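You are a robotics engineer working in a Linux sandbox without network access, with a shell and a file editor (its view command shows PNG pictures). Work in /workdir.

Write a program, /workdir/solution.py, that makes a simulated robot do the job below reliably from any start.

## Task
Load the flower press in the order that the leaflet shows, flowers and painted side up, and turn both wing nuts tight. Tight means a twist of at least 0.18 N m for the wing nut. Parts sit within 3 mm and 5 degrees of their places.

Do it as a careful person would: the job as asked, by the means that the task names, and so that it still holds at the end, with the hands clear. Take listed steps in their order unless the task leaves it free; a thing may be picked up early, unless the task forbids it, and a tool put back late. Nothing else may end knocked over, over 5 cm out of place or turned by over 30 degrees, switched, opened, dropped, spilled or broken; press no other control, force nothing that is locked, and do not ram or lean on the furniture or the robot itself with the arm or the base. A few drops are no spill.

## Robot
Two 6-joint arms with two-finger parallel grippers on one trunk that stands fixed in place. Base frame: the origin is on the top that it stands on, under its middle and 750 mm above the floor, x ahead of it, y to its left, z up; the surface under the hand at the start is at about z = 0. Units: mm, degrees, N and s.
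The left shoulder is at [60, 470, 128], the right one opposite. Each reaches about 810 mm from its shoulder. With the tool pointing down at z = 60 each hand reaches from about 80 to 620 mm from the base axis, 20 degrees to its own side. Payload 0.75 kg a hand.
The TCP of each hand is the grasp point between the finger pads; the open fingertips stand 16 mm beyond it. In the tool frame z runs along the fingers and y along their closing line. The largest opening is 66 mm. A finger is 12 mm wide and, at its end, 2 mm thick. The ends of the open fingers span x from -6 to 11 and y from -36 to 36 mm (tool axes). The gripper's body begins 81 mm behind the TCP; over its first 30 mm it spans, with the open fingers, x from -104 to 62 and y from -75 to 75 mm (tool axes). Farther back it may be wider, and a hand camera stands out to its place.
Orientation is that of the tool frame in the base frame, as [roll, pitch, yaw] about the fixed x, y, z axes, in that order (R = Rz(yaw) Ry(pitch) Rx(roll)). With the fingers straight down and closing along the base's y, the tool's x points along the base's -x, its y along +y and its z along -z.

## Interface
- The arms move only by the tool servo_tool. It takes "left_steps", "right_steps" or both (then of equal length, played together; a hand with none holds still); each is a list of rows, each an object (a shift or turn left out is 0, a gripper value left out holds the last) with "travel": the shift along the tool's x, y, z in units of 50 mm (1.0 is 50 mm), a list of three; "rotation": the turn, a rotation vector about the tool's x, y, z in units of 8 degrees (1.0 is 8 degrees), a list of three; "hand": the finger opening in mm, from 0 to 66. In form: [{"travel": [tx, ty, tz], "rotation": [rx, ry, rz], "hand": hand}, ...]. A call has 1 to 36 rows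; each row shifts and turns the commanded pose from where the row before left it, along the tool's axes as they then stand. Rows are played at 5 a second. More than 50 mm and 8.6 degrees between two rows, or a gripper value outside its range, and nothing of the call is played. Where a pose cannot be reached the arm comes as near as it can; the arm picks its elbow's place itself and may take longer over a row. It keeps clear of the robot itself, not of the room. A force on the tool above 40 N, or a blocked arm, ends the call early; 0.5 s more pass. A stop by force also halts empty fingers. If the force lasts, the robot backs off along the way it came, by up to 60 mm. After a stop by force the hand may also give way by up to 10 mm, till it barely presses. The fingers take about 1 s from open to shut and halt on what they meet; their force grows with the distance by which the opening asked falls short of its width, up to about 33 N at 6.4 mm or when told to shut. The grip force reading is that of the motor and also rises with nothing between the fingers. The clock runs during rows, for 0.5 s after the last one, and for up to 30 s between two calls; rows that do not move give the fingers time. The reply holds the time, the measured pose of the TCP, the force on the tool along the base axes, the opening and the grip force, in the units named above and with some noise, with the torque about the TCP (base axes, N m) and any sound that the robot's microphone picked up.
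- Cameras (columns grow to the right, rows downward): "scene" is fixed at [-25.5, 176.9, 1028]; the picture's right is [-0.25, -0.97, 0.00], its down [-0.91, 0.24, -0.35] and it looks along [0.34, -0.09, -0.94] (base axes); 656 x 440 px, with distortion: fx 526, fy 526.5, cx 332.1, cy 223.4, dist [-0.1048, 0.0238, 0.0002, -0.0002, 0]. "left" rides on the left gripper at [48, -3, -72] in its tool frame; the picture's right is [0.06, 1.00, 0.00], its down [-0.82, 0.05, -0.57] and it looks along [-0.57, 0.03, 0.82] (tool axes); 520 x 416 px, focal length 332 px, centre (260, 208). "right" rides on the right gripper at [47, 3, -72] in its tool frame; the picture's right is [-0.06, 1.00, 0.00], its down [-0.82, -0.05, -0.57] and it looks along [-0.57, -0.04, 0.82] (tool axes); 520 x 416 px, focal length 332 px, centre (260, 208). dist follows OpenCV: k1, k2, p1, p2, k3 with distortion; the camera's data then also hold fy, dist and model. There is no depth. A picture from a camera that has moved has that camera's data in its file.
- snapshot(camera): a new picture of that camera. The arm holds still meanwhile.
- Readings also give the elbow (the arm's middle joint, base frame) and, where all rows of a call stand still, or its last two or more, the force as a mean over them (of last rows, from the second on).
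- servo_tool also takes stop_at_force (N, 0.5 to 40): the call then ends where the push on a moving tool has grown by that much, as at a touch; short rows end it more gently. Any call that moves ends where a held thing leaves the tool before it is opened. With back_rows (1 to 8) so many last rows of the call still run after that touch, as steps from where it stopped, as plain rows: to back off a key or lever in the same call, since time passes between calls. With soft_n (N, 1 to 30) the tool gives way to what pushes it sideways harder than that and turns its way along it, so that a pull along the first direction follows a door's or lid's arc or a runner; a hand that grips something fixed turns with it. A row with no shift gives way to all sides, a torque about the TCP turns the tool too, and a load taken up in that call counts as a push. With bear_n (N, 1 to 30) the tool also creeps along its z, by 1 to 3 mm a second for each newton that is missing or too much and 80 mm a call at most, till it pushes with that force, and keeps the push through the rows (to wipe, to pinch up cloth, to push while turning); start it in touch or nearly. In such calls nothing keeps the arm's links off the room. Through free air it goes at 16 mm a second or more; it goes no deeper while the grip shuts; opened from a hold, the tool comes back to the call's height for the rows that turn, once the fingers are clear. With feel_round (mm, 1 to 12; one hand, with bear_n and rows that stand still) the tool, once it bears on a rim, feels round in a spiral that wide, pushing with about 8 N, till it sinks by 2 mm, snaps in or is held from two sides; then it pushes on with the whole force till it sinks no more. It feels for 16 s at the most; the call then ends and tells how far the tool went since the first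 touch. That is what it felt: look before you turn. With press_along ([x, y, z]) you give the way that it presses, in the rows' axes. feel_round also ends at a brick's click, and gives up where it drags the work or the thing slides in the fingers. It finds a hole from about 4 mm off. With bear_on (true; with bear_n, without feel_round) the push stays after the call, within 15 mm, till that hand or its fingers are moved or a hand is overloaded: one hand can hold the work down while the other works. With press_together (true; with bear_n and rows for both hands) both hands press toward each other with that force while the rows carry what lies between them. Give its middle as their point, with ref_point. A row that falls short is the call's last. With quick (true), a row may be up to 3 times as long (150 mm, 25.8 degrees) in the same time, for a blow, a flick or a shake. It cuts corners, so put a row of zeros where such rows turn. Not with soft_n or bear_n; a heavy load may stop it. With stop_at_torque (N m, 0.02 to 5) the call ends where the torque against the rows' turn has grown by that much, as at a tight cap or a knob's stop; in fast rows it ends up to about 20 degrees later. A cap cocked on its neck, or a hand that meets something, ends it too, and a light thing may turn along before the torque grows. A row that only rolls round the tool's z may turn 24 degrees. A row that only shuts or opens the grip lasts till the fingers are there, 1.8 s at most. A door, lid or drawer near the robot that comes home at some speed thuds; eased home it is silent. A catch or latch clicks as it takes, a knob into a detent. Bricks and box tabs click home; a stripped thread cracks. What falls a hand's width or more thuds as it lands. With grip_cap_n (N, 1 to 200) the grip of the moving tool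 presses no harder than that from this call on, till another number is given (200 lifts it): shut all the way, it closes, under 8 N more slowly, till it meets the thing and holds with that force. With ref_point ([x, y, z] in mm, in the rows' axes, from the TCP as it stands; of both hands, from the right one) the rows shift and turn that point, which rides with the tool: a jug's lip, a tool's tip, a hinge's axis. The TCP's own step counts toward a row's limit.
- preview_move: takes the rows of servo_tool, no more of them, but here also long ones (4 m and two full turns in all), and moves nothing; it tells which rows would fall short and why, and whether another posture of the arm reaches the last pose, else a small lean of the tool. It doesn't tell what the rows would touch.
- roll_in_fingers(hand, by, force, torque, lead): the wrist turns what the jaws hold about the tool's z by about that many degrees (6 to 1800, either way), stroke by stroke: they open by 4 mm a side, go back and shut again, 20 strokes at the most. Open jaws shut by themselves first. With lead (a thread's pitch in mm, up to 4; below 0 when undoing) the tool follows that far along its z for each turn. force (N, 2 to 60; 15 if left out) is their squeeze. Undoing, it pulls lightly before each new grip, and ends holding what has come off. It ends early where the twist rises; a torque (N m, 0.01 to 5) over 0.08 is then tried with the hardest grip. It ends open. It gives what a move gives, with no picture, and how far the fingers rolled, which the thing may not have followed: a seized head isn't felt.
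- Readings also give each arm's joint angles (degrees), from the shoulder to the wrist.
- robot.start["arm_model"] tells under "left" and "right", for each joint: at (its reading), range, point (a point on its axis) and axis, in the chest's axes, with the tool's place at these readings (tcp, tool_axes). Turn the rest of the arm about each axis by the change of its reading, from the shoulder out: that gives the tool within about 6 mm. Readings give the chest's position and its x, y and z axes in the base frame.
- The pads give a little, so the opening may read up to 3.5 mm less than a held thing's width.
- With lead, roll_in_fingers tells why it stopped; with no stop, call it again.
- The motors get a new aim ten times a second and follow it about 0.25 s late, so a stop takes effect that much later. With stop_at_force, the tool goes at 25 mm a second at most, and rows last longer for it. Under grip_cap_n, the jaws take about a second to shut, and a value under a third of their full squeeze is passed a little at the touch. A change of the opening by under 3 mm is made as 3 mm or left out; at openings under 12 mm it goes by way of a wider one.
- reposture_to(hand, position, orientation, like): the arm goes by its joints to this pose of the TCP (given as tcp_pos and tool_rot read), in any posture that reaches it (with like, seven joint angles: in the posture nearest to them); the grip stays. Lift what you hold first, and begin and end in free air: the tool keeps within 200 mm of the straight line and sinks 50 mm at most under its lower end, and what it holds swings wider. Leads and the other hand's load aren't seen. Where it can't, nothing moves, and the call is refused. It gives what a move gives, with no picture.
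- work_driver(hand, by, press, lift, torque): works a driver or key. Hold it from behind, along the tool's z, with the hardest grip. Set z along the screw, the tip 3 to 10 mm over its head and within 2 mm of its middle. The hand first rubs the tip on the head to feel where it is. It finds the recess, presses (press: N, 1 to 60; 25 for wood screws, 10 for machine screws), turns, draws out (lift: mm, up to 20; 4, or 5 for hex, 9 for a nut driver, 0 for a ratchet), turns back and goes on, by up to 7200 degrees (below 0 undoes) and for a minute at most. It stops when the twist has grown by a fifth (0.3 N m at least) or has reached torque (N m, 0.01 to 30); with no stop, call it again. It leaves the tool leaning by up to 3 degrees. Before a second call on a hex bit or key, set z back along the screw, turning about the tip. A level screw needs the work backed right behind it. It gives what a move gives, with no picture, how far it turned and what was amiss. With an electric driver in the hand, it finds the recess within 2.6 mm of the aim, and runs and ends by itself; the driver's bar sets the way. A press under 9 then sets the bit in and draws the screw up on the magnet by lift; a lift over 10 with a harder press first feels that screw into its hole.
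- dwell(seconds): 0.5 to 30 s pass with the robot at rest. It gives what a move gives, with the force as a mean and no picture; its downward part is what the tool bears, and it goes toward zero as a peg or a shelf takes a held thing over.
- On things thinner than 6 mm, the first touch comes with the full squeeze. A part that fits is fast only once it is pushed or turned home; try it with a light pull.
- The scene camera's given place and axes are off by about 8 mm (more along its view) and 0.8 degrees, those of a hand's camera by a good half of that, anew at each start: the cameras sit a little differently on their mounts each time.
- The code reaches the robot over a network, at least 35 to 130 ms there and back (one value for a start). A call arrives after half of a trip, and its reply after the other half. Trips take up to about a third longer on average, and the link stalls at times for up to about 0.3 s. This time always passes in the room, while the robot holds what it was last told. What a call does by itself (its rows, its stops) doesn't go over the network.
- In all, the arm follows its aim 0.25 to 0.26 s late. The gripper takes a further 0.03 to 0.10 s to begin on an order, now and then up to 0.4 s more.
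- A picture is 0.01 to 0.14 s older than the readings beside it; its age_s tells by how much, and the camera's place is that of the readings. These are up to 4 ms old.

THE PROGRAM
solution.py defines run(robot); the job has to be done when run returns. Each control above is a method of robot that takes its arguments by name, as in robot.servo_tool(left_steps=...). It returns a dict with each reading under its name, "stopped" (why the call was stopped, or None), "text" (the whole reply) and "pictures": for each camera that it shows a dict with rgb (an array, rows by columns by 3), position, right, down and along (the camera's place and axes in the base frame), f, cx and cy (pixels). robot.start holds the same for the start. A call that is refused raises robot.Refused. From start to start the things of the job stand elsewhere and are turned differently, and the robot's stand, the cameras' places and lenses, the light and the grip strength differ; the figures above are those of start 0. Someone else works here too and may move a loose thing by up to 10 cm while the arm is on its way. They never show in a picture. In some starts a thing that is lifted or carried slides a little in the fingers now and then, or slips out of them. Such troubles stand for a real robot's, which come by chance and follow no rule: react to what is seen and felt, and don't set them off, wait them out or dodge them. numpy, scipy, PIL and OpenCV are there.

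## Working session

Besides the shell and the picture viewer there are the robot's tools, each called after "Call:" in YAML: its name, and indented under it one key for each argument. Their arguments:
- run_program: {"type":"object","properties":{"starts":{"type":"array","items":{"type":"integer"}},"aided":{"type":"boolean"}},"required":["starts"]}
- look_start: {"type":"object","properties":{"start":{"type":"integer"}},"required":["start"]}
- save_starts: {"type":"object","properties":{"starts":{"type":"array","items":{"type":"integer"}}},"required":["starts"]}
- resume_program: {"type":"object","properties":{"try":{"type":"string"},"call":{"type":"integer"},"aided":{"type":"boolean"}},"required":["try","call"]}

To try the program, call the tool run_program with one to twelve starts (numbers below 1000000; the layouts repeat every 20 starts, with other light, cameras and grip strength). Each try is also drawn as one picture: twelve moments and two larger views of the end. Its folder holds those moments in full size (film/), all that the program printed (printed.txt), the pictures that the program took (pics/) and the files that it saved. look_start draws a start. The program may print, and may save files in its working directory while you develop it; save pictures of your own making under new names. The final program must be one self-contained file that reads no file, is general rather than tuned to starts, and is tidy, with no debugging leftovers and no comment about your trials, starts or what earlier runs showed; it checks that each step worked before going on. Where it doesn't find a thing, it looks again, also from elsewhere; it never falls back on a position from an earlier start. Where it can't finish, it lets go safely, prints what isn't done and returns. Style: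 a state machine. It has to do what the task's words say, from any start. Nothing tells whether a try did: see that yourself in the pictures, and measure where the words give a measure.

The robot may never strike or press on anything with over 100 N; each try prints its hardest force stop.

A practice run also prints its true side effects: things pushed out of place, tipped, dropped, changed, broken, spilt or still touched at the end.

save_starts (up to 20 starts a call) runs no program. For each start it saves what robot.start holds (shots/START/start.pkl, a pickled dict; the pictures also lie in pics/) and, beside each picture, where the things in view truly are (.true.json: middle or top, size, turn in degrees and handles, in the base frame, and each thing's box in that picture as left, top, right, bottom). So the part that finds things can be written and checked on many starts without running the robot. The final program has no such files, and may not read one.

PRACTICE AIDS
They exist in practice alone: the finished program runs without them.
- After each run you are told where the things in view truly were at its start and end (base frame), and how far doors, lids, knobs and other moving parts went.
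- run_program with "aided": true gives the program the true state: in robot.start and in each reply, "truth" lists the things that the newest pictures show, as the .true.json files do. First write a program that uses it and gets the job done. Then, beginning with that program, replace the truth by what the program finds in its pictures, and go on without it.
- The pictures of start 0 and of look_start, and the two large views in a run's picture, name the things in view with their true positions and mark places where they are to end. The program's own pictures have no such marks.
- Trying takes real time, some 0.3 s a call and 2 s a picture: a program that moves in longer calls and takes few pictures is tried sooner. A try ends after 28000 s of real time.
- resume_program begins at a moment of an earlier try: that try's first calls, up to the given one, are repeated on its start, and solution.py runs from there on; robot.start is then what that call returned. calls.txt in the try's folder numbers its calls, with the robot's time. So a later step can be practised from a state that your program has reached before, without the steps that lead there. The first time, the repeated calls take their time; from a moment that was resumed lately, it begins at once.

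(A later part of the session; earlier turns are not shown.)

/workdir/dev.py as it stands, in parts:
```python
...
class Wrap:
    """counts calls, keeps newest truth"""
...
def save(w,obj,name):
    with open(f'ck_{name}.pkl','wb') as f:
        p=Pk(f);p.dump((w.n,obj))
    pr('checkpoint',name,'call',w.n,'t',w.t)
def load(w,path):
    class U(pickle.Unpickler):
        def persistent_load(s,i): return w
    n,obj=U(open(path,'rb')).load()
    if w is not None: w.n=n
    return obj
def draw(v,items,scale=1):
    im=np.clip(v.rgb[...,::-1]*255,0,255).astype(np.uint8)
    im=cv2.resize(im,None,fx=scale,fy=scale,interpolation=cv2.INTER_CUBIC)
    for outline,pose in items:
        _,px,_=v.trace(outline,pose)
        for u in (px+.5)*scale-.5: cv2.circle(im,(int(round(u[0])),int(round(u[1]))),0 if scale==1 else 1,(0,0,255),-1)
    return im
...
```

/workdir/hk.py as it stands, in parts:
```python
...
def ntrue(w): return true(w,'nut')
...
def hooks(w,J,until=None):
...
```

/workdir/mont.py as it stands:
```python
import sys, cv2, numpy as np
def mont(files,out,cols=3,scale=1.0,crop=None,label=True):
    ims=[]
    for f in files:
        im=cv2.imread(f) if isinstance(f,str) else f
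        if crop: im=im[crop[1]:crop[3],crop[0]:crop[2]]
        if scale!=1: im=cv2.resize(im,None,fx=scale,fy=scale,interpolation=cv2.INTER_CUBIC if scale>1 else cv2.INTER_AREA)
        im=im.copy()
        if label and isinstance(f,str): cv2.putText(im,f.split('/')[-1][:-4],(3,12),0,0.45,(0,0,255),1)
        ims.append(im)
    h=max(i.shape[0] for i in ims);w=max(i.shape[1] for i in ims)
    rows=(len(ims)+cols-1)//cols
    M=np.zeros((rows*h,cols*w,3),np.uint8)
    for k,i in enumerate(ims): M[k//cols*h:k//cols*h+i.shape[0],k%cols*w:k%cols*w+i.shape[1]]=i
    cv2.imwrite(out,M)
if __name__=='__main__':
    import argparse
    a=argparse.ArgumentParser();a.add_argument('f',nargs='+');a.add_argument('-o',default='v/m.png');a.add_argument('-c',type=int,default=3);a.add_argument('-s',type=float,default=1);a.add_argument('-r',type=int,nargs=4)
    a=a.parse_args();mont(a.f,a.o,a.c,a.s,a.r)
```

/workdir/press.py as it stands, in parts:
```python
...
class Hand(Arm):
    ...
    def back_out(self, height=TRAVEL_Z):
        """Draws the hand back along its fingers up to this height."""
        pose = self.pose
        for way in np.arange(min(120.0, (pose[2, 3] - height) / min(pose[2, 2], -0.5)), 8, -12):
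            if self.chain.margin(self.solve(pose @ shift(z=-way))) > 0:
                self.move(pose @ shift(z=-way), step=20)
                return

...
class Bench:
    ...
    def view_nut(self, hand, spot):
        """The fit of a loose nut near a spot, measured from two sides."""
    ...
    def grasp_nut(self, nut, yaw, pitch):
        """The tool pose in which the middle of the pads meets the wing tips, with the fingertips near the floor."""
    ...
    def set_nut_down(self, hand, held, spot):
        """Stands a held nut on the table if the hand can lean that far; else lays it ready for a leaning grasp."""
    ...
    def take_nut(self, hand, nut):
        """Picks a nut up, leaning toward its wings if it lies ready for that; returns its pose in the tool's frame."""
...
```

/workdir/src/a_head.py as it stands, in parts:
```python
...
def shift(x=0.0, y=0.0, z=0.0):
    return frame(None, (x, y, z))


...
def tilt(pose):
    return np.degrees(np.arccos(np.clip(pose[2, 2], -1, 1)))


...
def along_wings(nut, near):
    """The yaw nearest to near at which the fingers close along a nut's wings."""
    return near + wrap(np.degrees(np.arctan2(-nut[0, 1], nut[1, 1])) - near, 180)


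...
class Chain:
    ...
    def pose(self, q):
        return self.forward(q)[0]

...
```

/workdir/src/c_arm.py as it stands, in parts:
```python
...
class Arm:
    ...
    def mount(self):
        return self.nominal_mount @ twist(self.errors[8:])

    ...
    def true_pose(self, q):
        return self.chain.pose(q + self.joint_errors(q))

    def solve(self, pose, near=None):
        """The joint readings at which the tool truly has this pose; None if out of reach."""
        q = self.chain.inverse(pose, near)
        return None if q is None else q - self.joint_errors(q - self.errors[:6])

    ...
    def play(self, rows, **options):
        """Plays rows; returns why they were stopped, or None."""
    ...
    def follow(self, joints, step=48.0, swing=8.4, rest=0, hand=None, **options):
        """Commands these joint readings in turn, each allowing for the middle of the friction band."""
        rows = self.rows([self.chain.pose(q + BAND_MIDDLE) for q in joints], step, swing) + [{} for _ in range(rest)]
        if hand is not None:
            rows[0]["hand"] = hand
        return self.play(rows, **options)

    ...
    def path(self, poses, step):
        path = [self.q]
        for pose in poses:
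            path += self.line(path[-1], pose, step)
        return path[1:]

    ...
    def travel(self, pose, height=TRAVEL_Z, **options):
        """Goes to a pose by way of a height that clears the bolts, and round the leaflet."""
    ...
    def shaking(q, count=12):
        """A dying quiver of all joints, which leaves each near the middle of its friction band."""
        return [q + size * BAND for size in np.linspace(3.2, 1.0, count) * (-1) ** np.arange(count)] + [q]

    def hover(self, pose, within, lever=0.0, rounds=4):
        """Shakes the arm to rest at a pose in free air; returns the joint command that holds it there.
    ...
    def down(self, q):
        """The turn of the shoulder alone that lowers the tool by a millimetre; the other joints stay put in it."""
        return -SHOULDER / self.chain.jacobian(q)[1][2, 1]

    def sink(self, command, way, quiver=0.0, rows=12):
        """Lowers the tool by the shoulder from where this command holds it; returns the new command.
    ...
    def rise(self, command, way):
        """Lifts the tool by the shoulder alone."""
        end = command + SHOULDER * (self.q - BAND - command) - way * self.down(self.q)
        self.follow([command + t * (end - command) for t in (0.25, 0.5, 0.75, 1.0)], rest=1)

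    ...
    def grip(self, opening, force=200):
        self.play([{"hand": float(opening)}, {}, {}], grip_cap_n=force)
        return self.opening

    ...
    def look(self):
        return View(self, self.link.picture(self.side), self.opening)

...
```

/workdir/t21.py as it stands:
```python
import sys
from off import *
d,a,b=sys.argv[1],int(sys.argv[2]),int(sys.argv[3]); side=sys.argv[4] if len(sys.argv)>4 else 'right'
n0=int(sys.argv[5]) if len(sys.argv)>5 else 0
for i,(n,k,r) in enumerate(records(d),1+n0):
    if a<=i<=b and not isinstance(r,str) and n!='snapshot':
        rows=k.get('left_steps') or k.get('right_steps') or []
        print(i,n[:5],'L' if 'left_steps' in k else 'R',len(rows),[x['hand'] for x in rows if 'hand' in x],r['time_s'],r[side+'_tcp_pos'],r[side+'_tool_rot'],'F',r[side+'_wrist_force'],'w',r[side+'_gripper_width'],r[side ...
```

View /workdir/runs/033_start12/film.png

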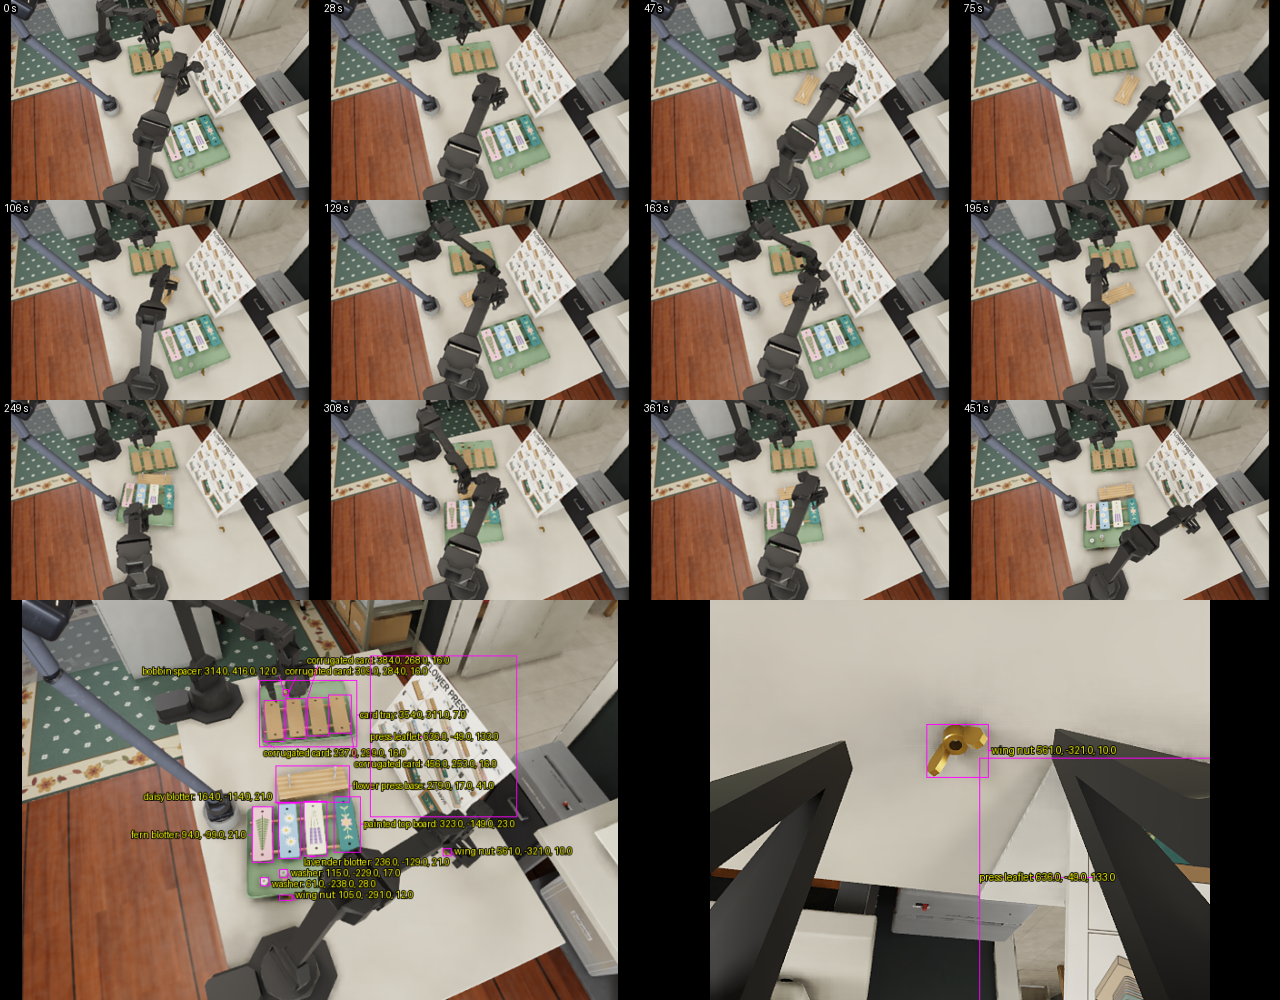

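```bash
cd /workdir && python3 mont.py runs/033_start12/n0[1-9]*.png -o v/m.png -c 6 -s 1 && cat > ex2.py <<'E'
from hk import *
def begin(robot,ck):
    w=Wrap(robot); J=load(w,ck); J.link.robot=w
    if 'left_tcp_pos' in robot.start: J.link.reply=robot.start
    hooks(w,J); return w,J
def F(J,h): return np.array(J.link.reply[h.side+'_wrist_force'])
def land(J,h,pose,rise,within):
    goal=h.solve(pose)
    c=h.hover(h.true_pose(goal-rise*h.down(goal)),within); f0=F(J,h)[2]
    c=h.sink(c,(h.pose-pose)[2,3]+1,rows=5)
    for _ in range(4):
        z=h.pose[2,3]; pr('    land',round((h.pose-pose)[2,3],1),F(J,h))
        if F(J,h)[2]>8: break
        c=h.sink(c,3,rows=2)
        if z-h.pose[2,3]<.4: break
    h.follow([c+SHOULDER*(h.q-c)],rest=1); pr('    eased',round((h.pose-pose)[2,3],1),F(J,h))
def see(h,held,name,spread=(3,3,2,4,6,8)):
    v=h.look(); f=v.fit(nut_outline,inv(h.mount)@held,spread,(14,9,6,4,3,2)); p=h.mount@f.pose
    cv2.imwrite(name+'.png',draw(v,[(nut_outline,f.pose)],2)[130:430,340:700])
    return p,round(f.share,2)
def desc(p):
    a=p[:3,2]; y=p[:3,1]*np.sign(p[1,1])
    return np.r_[p[:3,3],np.degrees(np.arctan2(a[0],-a[2])),np.degrees(np.arcsin(y[0])),np.degrees(np.arcsin(y[2]))]
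E
cat > solution.py <<'E'
import sys; sys.path.insert(0,'/workdir')
from ex2 import *
@guarded
def run(robot):
    w,J=begin(robot,'/workdir/runs/033_start13/ck_80.pkl'); h=J.right
    place=np.array(PARKING[0]); f=J.view_nut(h,np.array([601,-362,8.]))
    J.set_nut_down(h,J.take_nut(h,f.pose),place); spot=np.r_[place,8]
    for k,(pitch,dx,cap) in enumerate([(0,0,200),(0,0,5),(0,3,5),(0,-3,5),(0,6,5),(0,-6,5),(-50,0,5),(-50,2.5,5),(-50,-2.5,5),(-50,0,200),(-50,5,5),(-50,-5,5)]):
        f=J.view_nut(h,spot); nut=f.pose
        if nut is None: break
        spot=nut[:3,3]*[1,1,0]+[0,0,8]
        if k==0: save(w,J,'flat')
        yaw=along_wings(nut,0); g=shift(*rot(Z*yaw)@X*dx)@J.grasp_nut(nut,yaw,pitch)
        h.travel(shift(z=25)@g,height=70,step=25,hand=47.,rest=2)
        p,s=see(h,inv(h.pose)@nut,f'k{k:02d}a',(4,4,4,3,3,3)); mv=shift(*((h.pose@p)-nut)[:3,3]); nut,g=mv@nut,mv@g
        land(J,h,g,15,(1.5,1.5,5))
        p,s=see(h,inv(h.pose)@nut,f'k{k:02d}b'); pr('TRY',k,pitch,dx,cap,'expected',desc(inv(h.pose)@nut),'seen',desc(p),s)
        a=h.pose; w1=h.grip(0,cap); f1=J.link.reply['right_finger_force']; w2=h.grip(0,200)
        p,s=see(h,p,f'k{k:02d}c'); pr('    closed',w1,f1,w2,(h.pose-a)[:3,3],desc(p),s)
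        h.rise(h.command,15); h.play([{}]*10)
        p,s=see(h,p,f'k{k:02d}d'); pr('    lifted',h.opening,desc(p),s)
        if k in(1,2,3):
            for c in (4,2,1):
                h.grip(0,c); h.follow(h.shaking(h.command,8)); p,s=see(h,p,f'k{k:02d}e{c}',(3,3,3,4,30,8)); pr('    cap',c,h.opening,J.link.reply['right_finger_force'],desc(p),s,ntrue(w))
        h.sink(h.command,(h.pose-a)[2,3]-1,rows=4); h.grip(50); h.back_out(60)
E
```

```text
(no output)
```

Call:
resume_program:
  try: "033_start13"
  call: 80
  aided: true

```text
start 13: the program ran to its end; ended at 292 s after 77 calls; force stops 0; side effects: none; picture: runs/034_start13/film.png
truly, at the start (base frame, mm): flower press base middle [339.0, 128.0, 41.0], turned 20.0 degrees; corrugated card middle [245.0, 320.0, 16.0], turned -89.0 degrees; lavender blotter middle [395.0, -220.0, 16.0], turned -91.0 degrees; corrugated card middle [319.0, 320.0, 16.0], turned -89.0 degrees; fern blotter middle [245.0, -220.0, 16.0], turned -90.0 degrees; corrugated card middle [395.0, 320.0, 16.0], turned -91.0 degrees; daisy blotter middle [319.0, -220.0, 16.0], turned -89.0 degrees; corrugated card middle [469.0, 320.0, 16.0], turned -91.0 degrees; painted top board middle [469.0, -220.0, 19.0], turned -90.0 degrees; bobbin spacer middle [297.0, 450.0, 12.0], turned -90.0 degrees; washer middle [247.0, -350.0, 15.0], turned -90.0 degrees; bobbin spacer middle [374.0, 500.0, 7.0], turned -114.0 degrees; washer middle [302.0, -350.0, 15.0], turned -90.0 degrees; wing nut middle [396.0, -340.0, 12.0], turned -171.0 degrees; wing nut middle [607.0, -357.0, 6.0], turned -57.0 degrees; blotter tray middle [357.0, -255.0, 9.0], turned -90.0 degrees
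truly, at the end (base frame, mm): flower press base middle [276.0, 6.0, 41.0], turned 4.0 degrees; corrugated card middle [245.0, 320.0, 16.0], turned -89.0 degrees; lavender blotter middle [395.0, -220.0, 16.0], turned -91.0 degrees; corrugated card middle [319.0, 320.0, 16.0], turned -89.0 degrees; fern blotter middle [245.0, -220.0, 16.0], turned -90.0 degrees; corrugated card middle [395.0, 320.0, 16.0], turned -91.0 degrees; daisy blotter middle [319.0, -220.0, 16.0], turned -89.0 degrees; corrugated card middle [469.0, 320.0, 16.0], turned -91.0 degrees; painted top board middle [469.0, -220.0, 19.0], turned -90.0 degrees; bobbin spacer middle [297.0, 450.0, 12.0], turned -90.0 degrees; washer middle [247.0, -350.0, 15.0], turned -90.0 degrees; bobbin spacer middle [374.0, 500.0, 7.0], turned -114.0 degrees; washer middle [302.0, -350.0, 15.0], turned -90.0 degrees; wing nut middle [396.0, -340.0, 12.0], turned -171.0 degrees; wing nut middle [152.0, -192.0, 7.0], turned 38.0 degrees; card tray middle [357.0, 355.0, 7.0], turned -90.0 degrees
```

View /workdir/v/m.png

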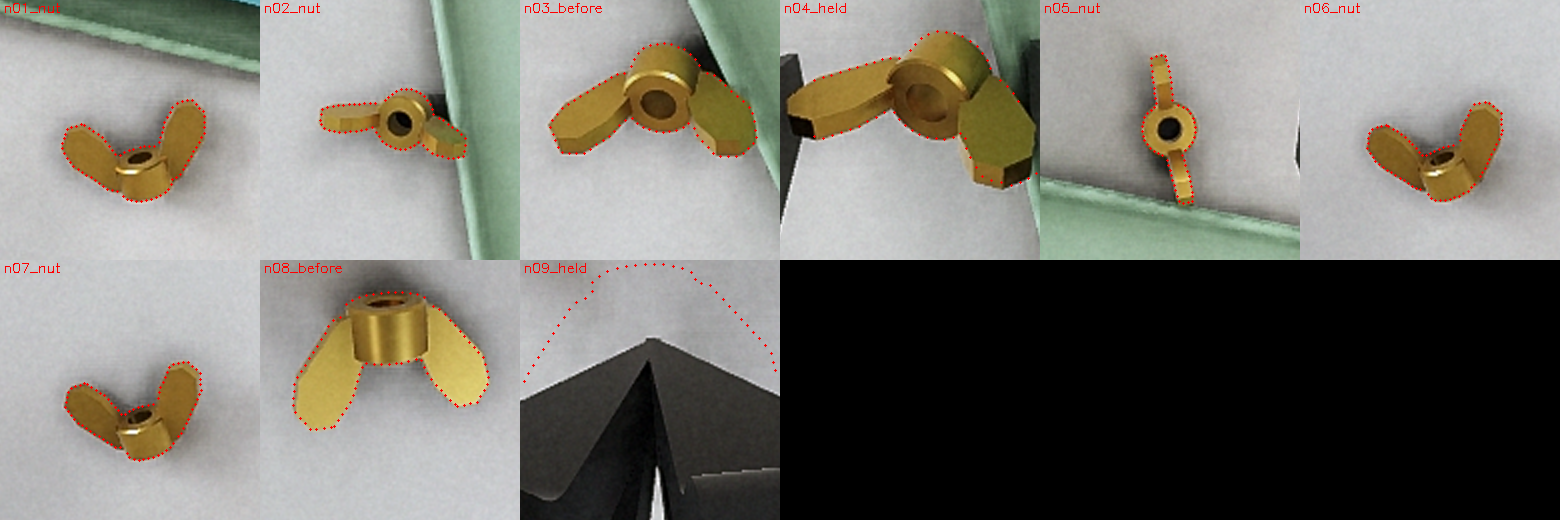

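```bash
cd /workdir && cut -c1-200 runs/034_start13/out.txt; ls runs/034_start13/k*.png | wc -l
```

```text
  nut 175 [ 601.73 -362.45    5.1   -57.45  114.16    1.46] 0.92 151.0 [([396.0, -340.0, 12.0], -171.0, 90), ([607.0, -357.0, 6.0], -57.0, 114)]
  before 177 [-0.61 -0.21  1.85] 0.92 77.0
  gripped 0 [ 4.54  0.84 11.96] 35.5
  held 196 [  3.87  -0.26  12.38 151.56  -0.   -94.1 ] 0.82 55.0 [([396.0, -340.0, 12.0], -171.0, 90), ([601.0, -357.0, 15.0], -56.0, 113)]
  setdown 208 -116.3224525555015 26.3224525555015 [-1.65 -0.9  -0.09]
  nut 218 [ 120.88 -176.99    0.66  -76.23  114.37   -0.2 ] 0.93 150.0 [([396.0, -340.0, 12.0], -171.0, 90), ([128.0, -175.0, 6.0], -76.0, 114)]
checkpoint flat call 106 t 217.9
    land 1.1 [-0.7 -3.2  0.9]
    eased 1.0 [-0.1  1.9 -4. ]
TRY 0 0 0 200 expected [  3.1    1.55  13.88 114.05   0.11  -0.4 ] seen [  3.27   1.82  13.96 113.34  -0.25   0.87] 0.82
    closed 35.4 32.8 35.4 [0.4 0.5 0.5] [  3.01  -0.23  13.94 112.79   2.07   0.82] 0.8
    lifted 35.4 [  2.78  -0.29  14.09 115.96   2.09   1.  ] 0.79
  nut 248 [ 122.59 -174.83    3.49  -71.5    91.7    15.25] 0.87 136.0 [([396.0, -340.0, 12.0], -171.0, 90), ([130.0, -172.0, 7.0], -71.0, 90)]
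    land 0.8 [-0.1 -2.8  0.6]
    land 0.3 [-1.6 -5.4  5.5]
    eased 0.4 [ 1.4  4.1 -1.6]
TRY 1 0 0 5 expected [ 3.33  0.14  9.91 91.33  0.34 15.02] seen [ 3.32  0.24 10.11 91.17  1.32 14.28] 0.8
    closed 35.0 3.5 0.0 [0.2 0.6 0.6] [ 2.86  1.4  11.02 89.81 -0.03 11.24] 0.17
    lifted 0.0 [ 2.72  1.32 10.74 89.95 -0.07 11.22] 0.08
    cap 4 0.0 24.2 [ 3.44  1.42 11.22 84.54 -0.13 11.  ] 0.13 [([396.0, -340.0, 12.0], -171.0, 90), ([151.0, -192.0, 7.0], 38.0, 90)]
    cap 2 0.0 23.9 [ 3.51  1.41 11.25 84.82 -0.18 10.92] 0.12 [([396.0, -340.0, 12.0], -171.0, 90), ([151.0, -192.0, 7.0], 38.0, 90)]
    cap 1 0.0 24.5 [ 3.57  1.43 11.3  84.03 -0.17 10.93] 0.06 [([396.0, -340.0, 12.0], -171.0, 90), ([151.0, -192.0, 7.0], 38.0, 90)]
  nut none
11
```

```bash
cd /workdir
cat > solution.py <<'E'
import sys; sys.path.insert(0,'/workdir')
from ex2 import *
@guarded
def run(robot):
    w,J=begin(robot,'/workdir/runs/034_start13/ck_flat.pkl'); h=J.right
    spot=np.r_[PARKING[0],8]
    for k,(pitch,dx,cap) in enumerate([(0,0,5),(0,0,2),(0,3,5),(0,-3,5),(0,6,5),(-50,0,5),(-50,2.5,5),(-50,-2.5,5),(-50,0,7),(-50,-5,5)]):
        f=J.view_nut(h,spot); nut=f.pose
        if nut is None: break
        spot=nut[:3,3]*[1,1,0]+[0,0,8]
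        if tilt(nut)<30: pr('UPRIGHT'); break
        yaw=along_wings(nut,0); g=shift(*rot(Z*yaw)@X*dx)@J.grasp_nut(nut,yaw,pitch)
        h.travel(shift(z=25)@g,height=70,step=25,hand=47.,rest=2)
        p,s=see(h,inv(h.pose)@nut,f'k{k:02d}a',(4,4,4,3,3,3)); mv=shift(*((h.pose@p)-nut)[:3,3]); nut,g=mv@nut,mv@g
        land(J,h,g,15,(1.5,1.5,5))
        p,s=see(h,inv(h.pose)@nut,f'k{k:02d}b'); pr('TRY',k,pitch,dx,cap,'expected',desc(inv(h.pose)@nut),'seen',desc(p),s)
        a=h.pose; w1=h.grip(0,cap); f1=J.link.reply['right_finger_force']
        p,s=see(h,p,f'k{k:02d}c'); pr('    closed',w1,f1,(h.pose-a)[:3,3],desc(p),s)
        h.rise(h.command,15); h.play([{}]*10)
        p,s=see(h,p,f'k{k:02d}d'); pr('    lifted',h.opening,J.link.reply['right_finger_force'],desc(p),s)
        h.follow(h.shaking(h.command,14)+h.shaking(h.command,14))
        p,s=see(h,p,f'k{k:02d}e'); pr('    shaken',h.opening,J.link.reply['right_finger_force'],desc(p),s)
        if k in(0,1):
            for c in (3,2,1):
                h.grip(0,c); h.follow(h.shaking(h.command,8)); p,s=see(h,p,f'k{k:02d}f{c}',(3,3,3,4,30,8)); pr('    cap',c,h.opening,J.link.reply['right_finger_force'],desc(p),s,ntrue(w)[1:])
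        h.sink(h.command,(h.pose-a)[2,3]-1,rows=4); h.grip(50); h.back_out(60)
E
```

```text
(no output)
```

Call:
resume_program:
  try: "034_start13"
  call: 106
  aided: true

```text
start 13: the program ran to its end; ended at 656 s after 238 calls; force stops 1, the hardest at 53 N; side effects: none; picture: runs/035_start13/film.png
truly, at the start (base frame, mm): flower press base middle [339.0, 128.0, 41.0], turned 20.0 degrees; corrugated card middle [245.0, 320.0, 16.0], turned -89.0 degrees; lavender blotter middle [395.0, -220.0, 16.0], turned -91.0 degrees; corrugated card middle [319.0, 320.0, 16.0], turned -89.0 degrees; fern blotter middle [245.0, -220.0, 16.0], turned -90.0 degrees; corrugated card middle [395.0, 320.0, 16.0], turned -91.0 degrees; daisy blotter middle [319.0, -220.0, 16.0], turned -89.0 degrees; corrugated card middle [469.0, 320.0, 16.0], turned -91.0 degrees; painted top board middle [469.0, -220.0, 19.0], turned -90.0 degrees; bobbin spacer middle [297.0, 450.0, 12.0], turned -90.0 degrees; washer middle [247.0, -350.0, 15.0], turned -90.0 degrees; bobbin spacer middle [374.0, 500.0, 7.0], turned -114.0 degrees; washer middle [302.0, -350.0, 15.0], turned -90.0 degrees; wing nut middle [396.0, -340.0, 12.0], turned -171.0 degrees; wing nut middle [607.0, -357.0, 6.0], turned -57.0 degrees; blotter tray middle [357.0, -255.0, 9.0], turned -90.0 degrees
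truly, at the end (base frame, mm): flower press base middle [276.0, 6.0, 41.0], turned 4.0 degrees; corrugated card middle [245.0, 320.0, 16.0], turned -89.0 degrees; lavender blotter middle [395.0, -220.0, 16.0], turned -91.0 degrees; corrugated card middle [319.0, 320.0, 16.0], turned -89.0 degrees; fern blotter middle [245.0, -220.0, 16.0], turned -90.0 degrees; corrugated card middle [395.0, 320.0, 16.0], turned -91.0 degrees; daisy blotter middle [319.0, -220.0, 16.0], turned -89.0 degrees; corrugated card middle [469.0, 320.0, 16.0], turned -91.0 degrees; painted top board middle [469.0, -220.0, 19.0], turned -90.0 degrees; bobbin spacer middle [297.0, 450.0, 12.0], turned -90.0 degrees; washer middle [247.0, -350.0, 15.0], turned -90.0 degrees; washer middle [302.0, -350.0, 15.0], turned -90.0 degrees; wing nut middle [396.0, -340.0, 12.0], turned -171.0 degrees; wing nut middle [153.0, -163.0, 7.0], turned -88.0 degrees; card tray middle [357.0, 355.0, 7.0], turned -90.0 degrees; blotter tray middle [357.0, -255.0, 9.0], turned -90.0 degrees
```

```bash
cd /workdir && cut -c1-170 $(ls -d runs/* | tail -1)/out.txt
```

```text
  nut 223 [ 120.98 -176.58    0.84  -87.83  114.32   -0.51] 0.93 149.0 [([396.0, -340.0, 12.0], -171.0, 90), ([128.0, -175.0, 6.0], -87.0, 114)]
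    land 0.7 [-1.1 -2.   1.3]
    land -0.8 [-2.5 -6.8  4. ]
    eased -0.7 [ 1.1  3.6 -2.4]
TRY 0 0 0 5 expected [  2.67   0.84  12.16 113.99   0.01  -0.78] seen [  2.51   1.3   12.5  116.95  -0.75   2.09] 0.87
    closed 36.2 7.0 [-0.    0.1   0.19] [  2.34  -0.23  12.54 116.81  -0.36   4.96] 0.75
    lifted 36.2 6.6 [  2.29  -0.22  12.5  116.55   0.59   2.64] 0.73
    shaken 36.2 7.0 [  2.26  -0.31  12.58 116.62   1.36   0.82] 0.72
    cap 3 36.5 4.2 [  2.26  -0.39  12.54 116.49   1.85  -0.35] 0.71 [([130.0, -169.0, 26.0], -86.0, 115)]
    cap 2 36.5 4.4 [  2.22  -0.4   12.6  116.47   1.75  -0.07] 0.73 [([132.0, -170.0, 27.0], -86.0, 116)]
    cap 1 36.5 3.0 [  2.23  -0.4   12.58 116.38   1.96  -0.44] 0.72 [([131.0, -171.0, 26.0], -86.0, 115)]
  nut 272 [ 121.37 -177.9     0.83  -87.34  114.15   -0.59] 0.93 150.0 [([396.0, -340.0, 12.0], -171.0, 90), ([128.0, -177.0, 6.0], -87.0, 114)]
    land 0.3 [-0.1 -4.3  0.4]
    land -0.1 [-0.5 -0.6  3.2]
    land -0.7 [-0.1 -4.1  4. ]
    eased -0.7 [0.5 3.8 0.5]
TRY 1 0 0 2 expected [  2.29  -0.48  12.11 114.23   0.51  -0.75] seen [  2.12  -0.13  12.6  117.24  -0.77   3.26] 0.85
    closed 36.5 4.4 [0.19 0.2  0.09] [  2.14  -0.3   12.79 122.56  -0.95   3.84] 0.8
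    lifted 36.5 3.6 [  1.96  -0.3   12.92 122.79  -0.55   2.59] 0.76
    shaken 36.5 4.2 [  1.94  -0.34  12.96 122.6   -0.12   1.61] 0.73
    cap 3 36.5 4.0 [  1.95  -0.38  12.94 122.64   0.19   0.92] 0.76 [([131.0, -171.0, 26.0], -87.0, 115)]
    cap 2 36.5 3.9 [  1.96  -0.36  12.94 122.7    0.04   1.29] 0.74 [([131.0, -170.0, 26.0], -87.0, 115)]
    cap 1 36.5 3.9 [  1.94  -0.33  12.96 122.74  -0.15   1.68] 0.76 [([130.0, -171.0, 25.0], -87.0, 115)]
  nut 325 [ 119.94 -177.93    0.59  -87.32  114.45   -1.17] 0.91 146.0 [([396.0, -340.0, 12.0], -171.0, 90), ([127.0, -177.0, 6.0], -87.0, 114)]
    land 0.5 [-0.9 -3.   0.9]
    land -0.6 [-1.  -4.3  7. ]
    eased -0.4 [ 0.8  4.2 -2.7]
TRY 2 0 3 5 expected [  7.01   1.06  12.17 114.13  -0.18  -1.16] seen [  6.85   1.14  12.53 116.81   0.32  -0.99] 0.8
    closed 36.2 7.2 [0.09 0.1  0.19] [  6.61  -0.28  12.45 115.85   0.18   3.61] 0.8
    lifted 0.0 4.2 [  7.92   2.14  13.49 116.27  -1.07   4.9 ] 0.24
    shaken 0.0 3.9 [  7.8    1.97  12.51 116.39  -1.68   5.71] 0.31
  nut 364 [ 122.42 -178.03    4.15  -84.96   93.48  -14.52] 0.95 158.0 [([396.0, -340.0, 12.0], -171.0, 90), ([130.0, -176.0, 7.0], -84.0, 90)]
    land -0.1 [-0.8 -3.9 10.4]
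    eased -0.1 [-0.3 -2.3  1.5]
TRY 3 0 -3 5 expected [  0.19  -0.23   9.64  93.36   0.06 -14.42] seen [  0.08  -0.27  10.21  91.48  -0.11 -13.75] 0.82
    closed 34.7 6.4 [-0.31  0.09 -0.01] [ -0.38   0.28   9.81  91.6   -1.51 -12.42] 0.8
    lifted 34.7 6.3 [ -0.64   0.34   9.72  90.17  -2.14 -13.01] 0.83
    shaken 34.7 6.1 [ -0.69   0.37   9.77  89.94  -2.28 -12.82] 0.83
  nut 406 [ 123.06 -177.15    4.51  -85.54   92.24  -14.23] 0.93 153.0 [([396.0, -340.0, 12.0], -171.0, 90), ([130.0, -175.0, 7.0], -85.0, 90)]
    land 0.1 [-2.  -5.3 12.6]
    eased 0.1 [-0.9 -1.6  2. ]
TRY 4 0 6 5 expected [  8.62  -0.42   9.7   92.24   0.21 -14.53] seen [  8.45  -0.14  10.08  91.29  -0.15 -13.77] 0.81
    closed 34.7 7.0 [-0.21 -0.11  0.09] [  8.75   0.76   9.13  89.56  -2.19 -10.  ] 0.81
    lifted 34.7 6.6 [  8.62   0.71   9.4   89.88  -2.22 -10.18] 0.85
    shaken 34.7 6.5 [  8.59   0.68   9.49  90.01  -1.99 -10.46] 0.85
  nut 444 [ 122.18 -177.02    4.21  -84.7    93.09  -14.13] 0.95 157.0 [([396.0, -340.0, 12.0], -171.0, 90), ([129.0, -175.0, 7.0], -85.0, 90)]
    land 0.2 [-0.4 -5.2 13.3]
    eased 0.2 [-2.8 -2.8  9.4]
TRY 5 -50 0 5 expected [  5.37  -1.15  10.    42.44 -11.42  -8.67] seen [  5.78  -0.92  10.04  41.23 -12.42 -10.22] 0.84
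    closed 41.4 3.2 [0.11 0.49 0.  ] [  5.86  -1.43   9.98  41.35 -12.33 -10.17] 0.79
    lifted 35.8 4.0 [  6.25  -0.37   9.33  41.55 -12.67  -8.92] 0.9
    shaken 35.8 3.7 [  6.36  -0.34   9.1   41.34 -12.79  -8.67] 0.86
  nut 489 [ 124.17 -177.16    4.52  -86.43   90.93  -13.26] 0.95 156.0 [([396.0, -340.0, 12.0], -171.0, 90), ([131.0, -175.0, 7.0], -86.0, 90)]
    land 0.9 [-0.3 -2.2 11.6]
    eased 0.9 [-3.4  1.1  5.8]
TRY 6 -50 2.5 5 expected [  7.01  -1.78   8.6   40.28 -10.89  -7.95] seen [  7.13  -1.29   8.4   41.14 -12.53  -9.93] 0.79
    closed 35.5 4.7 [ 0.21 -1.1  -0.11] [  7.28  -0.36   8.06  41.08 -12.76  -9.36] 0.86
    lifted 0.0 25.8 [  6.7   -1.66   7.59  42.78 -13.07 -10.99] 0.24
    shaken 0.0 25.5 [  8.83  -0.84   8.79  42.46 -11.5   -9.96] 0.3
  nut 532 [ 134.82 -166.02    3.54  -87.43   91.25   15.4 ] 0.95 143.0 [([396.0, -340.0, 12.0], -171.0, 90), ([142.0, -165.0, 7.0], -87.0, 90)]
    land 0.5 [-0.2 -7.7 11.6]
    eased 0.6 [-0.9 -2.3  3.6]
TRY 7 -50 -2.5 5 expected [ 4.24  0.36 11.49 40.78 11.48  9.76] seen [ 4.54  0.99 11.46 41.27 12.13 10.19] 0.91
    closed 35.5 6.6 [-0.1  0.1  0. ] [ 4.5  -0.46 11.28 41.19 13.11  8.33] 0.91
    lifted 35.5 7.4 [ 4.52 -0.52 11.22 41.01 12.91  7.47] 0.79
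    shaken 35.5 7.2 [ 4.84 -0.44 10.53 41.23 12.56  8.49] 0.81
  nut 579 [ 135.03 -166.29    3.35  -85.91   91.77   15.31] 0.93 144.0 [([396.0, -340.0, 12.0], -171.0, 90), ([142.0, -165.0, 7.0], -85.0, 90)]
    land 0.3 [-1.2 -6.  15.2]
    eased 0.3 [-2.5 -0.1  6.8]
TRY 8 -50 0 7 expected [ 5.6  -1.11  9.62 40.9  11.4   9.66] seen [ 4.86  1.29 10.91 37.37 11.17  7.77] 0.48
    closed 35.4 6.7 [0.21 0.28 0.09] [ 6.07 -1.    8.86 40.    8.43 11.99] 0.82
    lifted 35.4 6.5 [ 6.04 -0.66  9.38 41.02  6.55 13.74] 0.87
    shaken 35.4 6.6 [ 6.1  -0.65  9.24 40.91  6.46 13.93] 0.86
  nut 621 [ 136.13 -166.09    3.27  -93.67   92.1    15.39] 0.9 138.0 [([396.0, -340.0, 12.0], -171.0, 90), ([143.0, -166.0, 7.0], -93.0, 90)]
    land 0.4 [-1.  -3.2 10.3]
    eased 0.5 [-1.6  2.4  1.8]
TRY 9 -50 -5 5 expected [ 2.25 -1.14 13.96 41.83 11.29 10.09] seen [ 2.54 -1.18 13.86 41.53 12.12 10.37] 0.9
    closed 35.5 7.1 [ 0.51 -0.61  0.19] [ 2.88 -0.56 13.44 41.17 13.03  9.87] 0.9
    lifted 0.0 18.5 [ 3.4  -0.4  13.73 40.59 13.62 10.39] 0.38
    shaken 0.0 18.2 [ 2.8   0.92 13.23 39.75 12.61  9.77] 0.42
```

```bash
cd /workdir && d=runs/035_start13; python3 mont.py $d/k00c.png $d/k02b.png $d/k02c.png $d/k02d.png $d/k04c.png $d/k06b.png $d/k06c.png $d/k06d.png -o v/m.png -c 4 -s 1; python3 t21.py $d 1 400 | grep -B3 -A1 stopped | cut -c1-200
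```

```text
74 servo R 3 [] 337.6 [125.6, -176.3, 14.4] [179.4, -0.4, 179.9] F [-1.3, -5.2, 8.7] w 46.6 0.6 
75 servo R 2 [] 338.6 [125.6, -176.4, 14.5] [179.5, -0.3, 180.0] F [0.8, 4.2, -2.7] w 46.6 0.1 
77 servo R 3 [0.0] 340.8 [125.7, -176.3, 14.7] [179.4, -0.3, -179.9] F [0.9, 4.4, 0.9] w 36.2 7.2 
79 servo R 5 [] 343.3 [127.2, -170.2, 33.1] [176.1, 0.7, -180.0] F [1.4, 2.2, 0.8] w 17.3 0.0 stopped in row 5 (right hand): the held thing left the tool;
80 servo R 10 [] 345.9 [127.2, -170.4, 33.1] [176.1, 0.6, -180.0] F [1.0, 2.2, 0.8] w 0.0 4.2 
82 servo R 30 [] 352.6 [127.4, -170.0, 32.2] [176.2, 0.4, -179.9] F [0.7, 2.7, -1.0] w 0.0 3.9 
84 servo R 5 [] 354.5 [127.4, -171.2, 27.8] [177.5, 0.2, 179.9] F [-3.7, -15.5, 35.6] w 0.0 3.5 
85 servo R 3 [50.0] 355.3 [128.7, -171.6, 27.9] [177.7, 0.3, -179.8] F [-0.1, 2.7, 1.0] w 2.4 2.8 stopped in row 1 (right hand): the force on the tool passed 
86 servo R 2 [] 356.3 [127.2, -176.5, 53.8] [178.8, 0.0, 180.0] F [-0.1, 0.5, -5.6] w 1.8 0.0 
--
160 servo R 6 [] 503.1 [120.7, -177.4, 13.7] [178.1, 49.9, -179.3] F [-0.3, -2.2, 11.6] w 46.6 0.0 
161 servo R 2 [] 504.1 [120.7, -177.4, 13.7] [178.1, 49.9, -179.3] F [-3.4, 1.1, 5.8] w 46.7 0.1 
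163 servo R 3 [0.0] 506.7 [120.9, -178.5, 13.6] [178.1, 49.9, -179.6] F [-0.3, -0.4, 5.6] w 35.5 4.7 
165 servo R 5 [] 509.4 [119.3, -173.4, 27.1] [173.2, 48.2, 176.1] F [1.0, -1.8, 4.3] w 7.0 0.1 stopped in row 5 (right hand): the held thing left the tool;
166 servo R 10 [] 512.0 [119.4, -173.5, 26.9] [173.3, 48.2, 176.1] F [-0.7, 0.8, 0.0] w 0.0 25.8 
--
226 servo R 6 [] 635.3 [125.3, -166.6, 13.2] [178.1, 49.5, 173.3] F [-1.0, -3.2, 10.3] w 47.4 0.6 
227 servo R 2 [] 636.3 [125.3, -166.5, 13.3] [178.1, 49.5, 173.3] F [-1.6, 2.4, 1.8] w 47.4 0.9 
229 servo R 3 [0.0] 639.1 [125.8, -167.1, 13.5] [177.6, 49.4, 172.5] F [1.5, -3.7, 1.8] w 35.5 7.1 
231 servo R 5 [] 641.4 [123.8, -162.3, 26.2] [174.0, 48.2, 169.7] F [-1.4, 2.2, -0.1] w 10.9 0.0 stopped in row 4 (right hand): the held thing left the tool;
232 servo R 10 [] 644.0 [123.8, -162.4, 26.1] [174.0, 48.1, 169.7] F [0.1, 1.0, -0.8] w 0.0 18.5 
```

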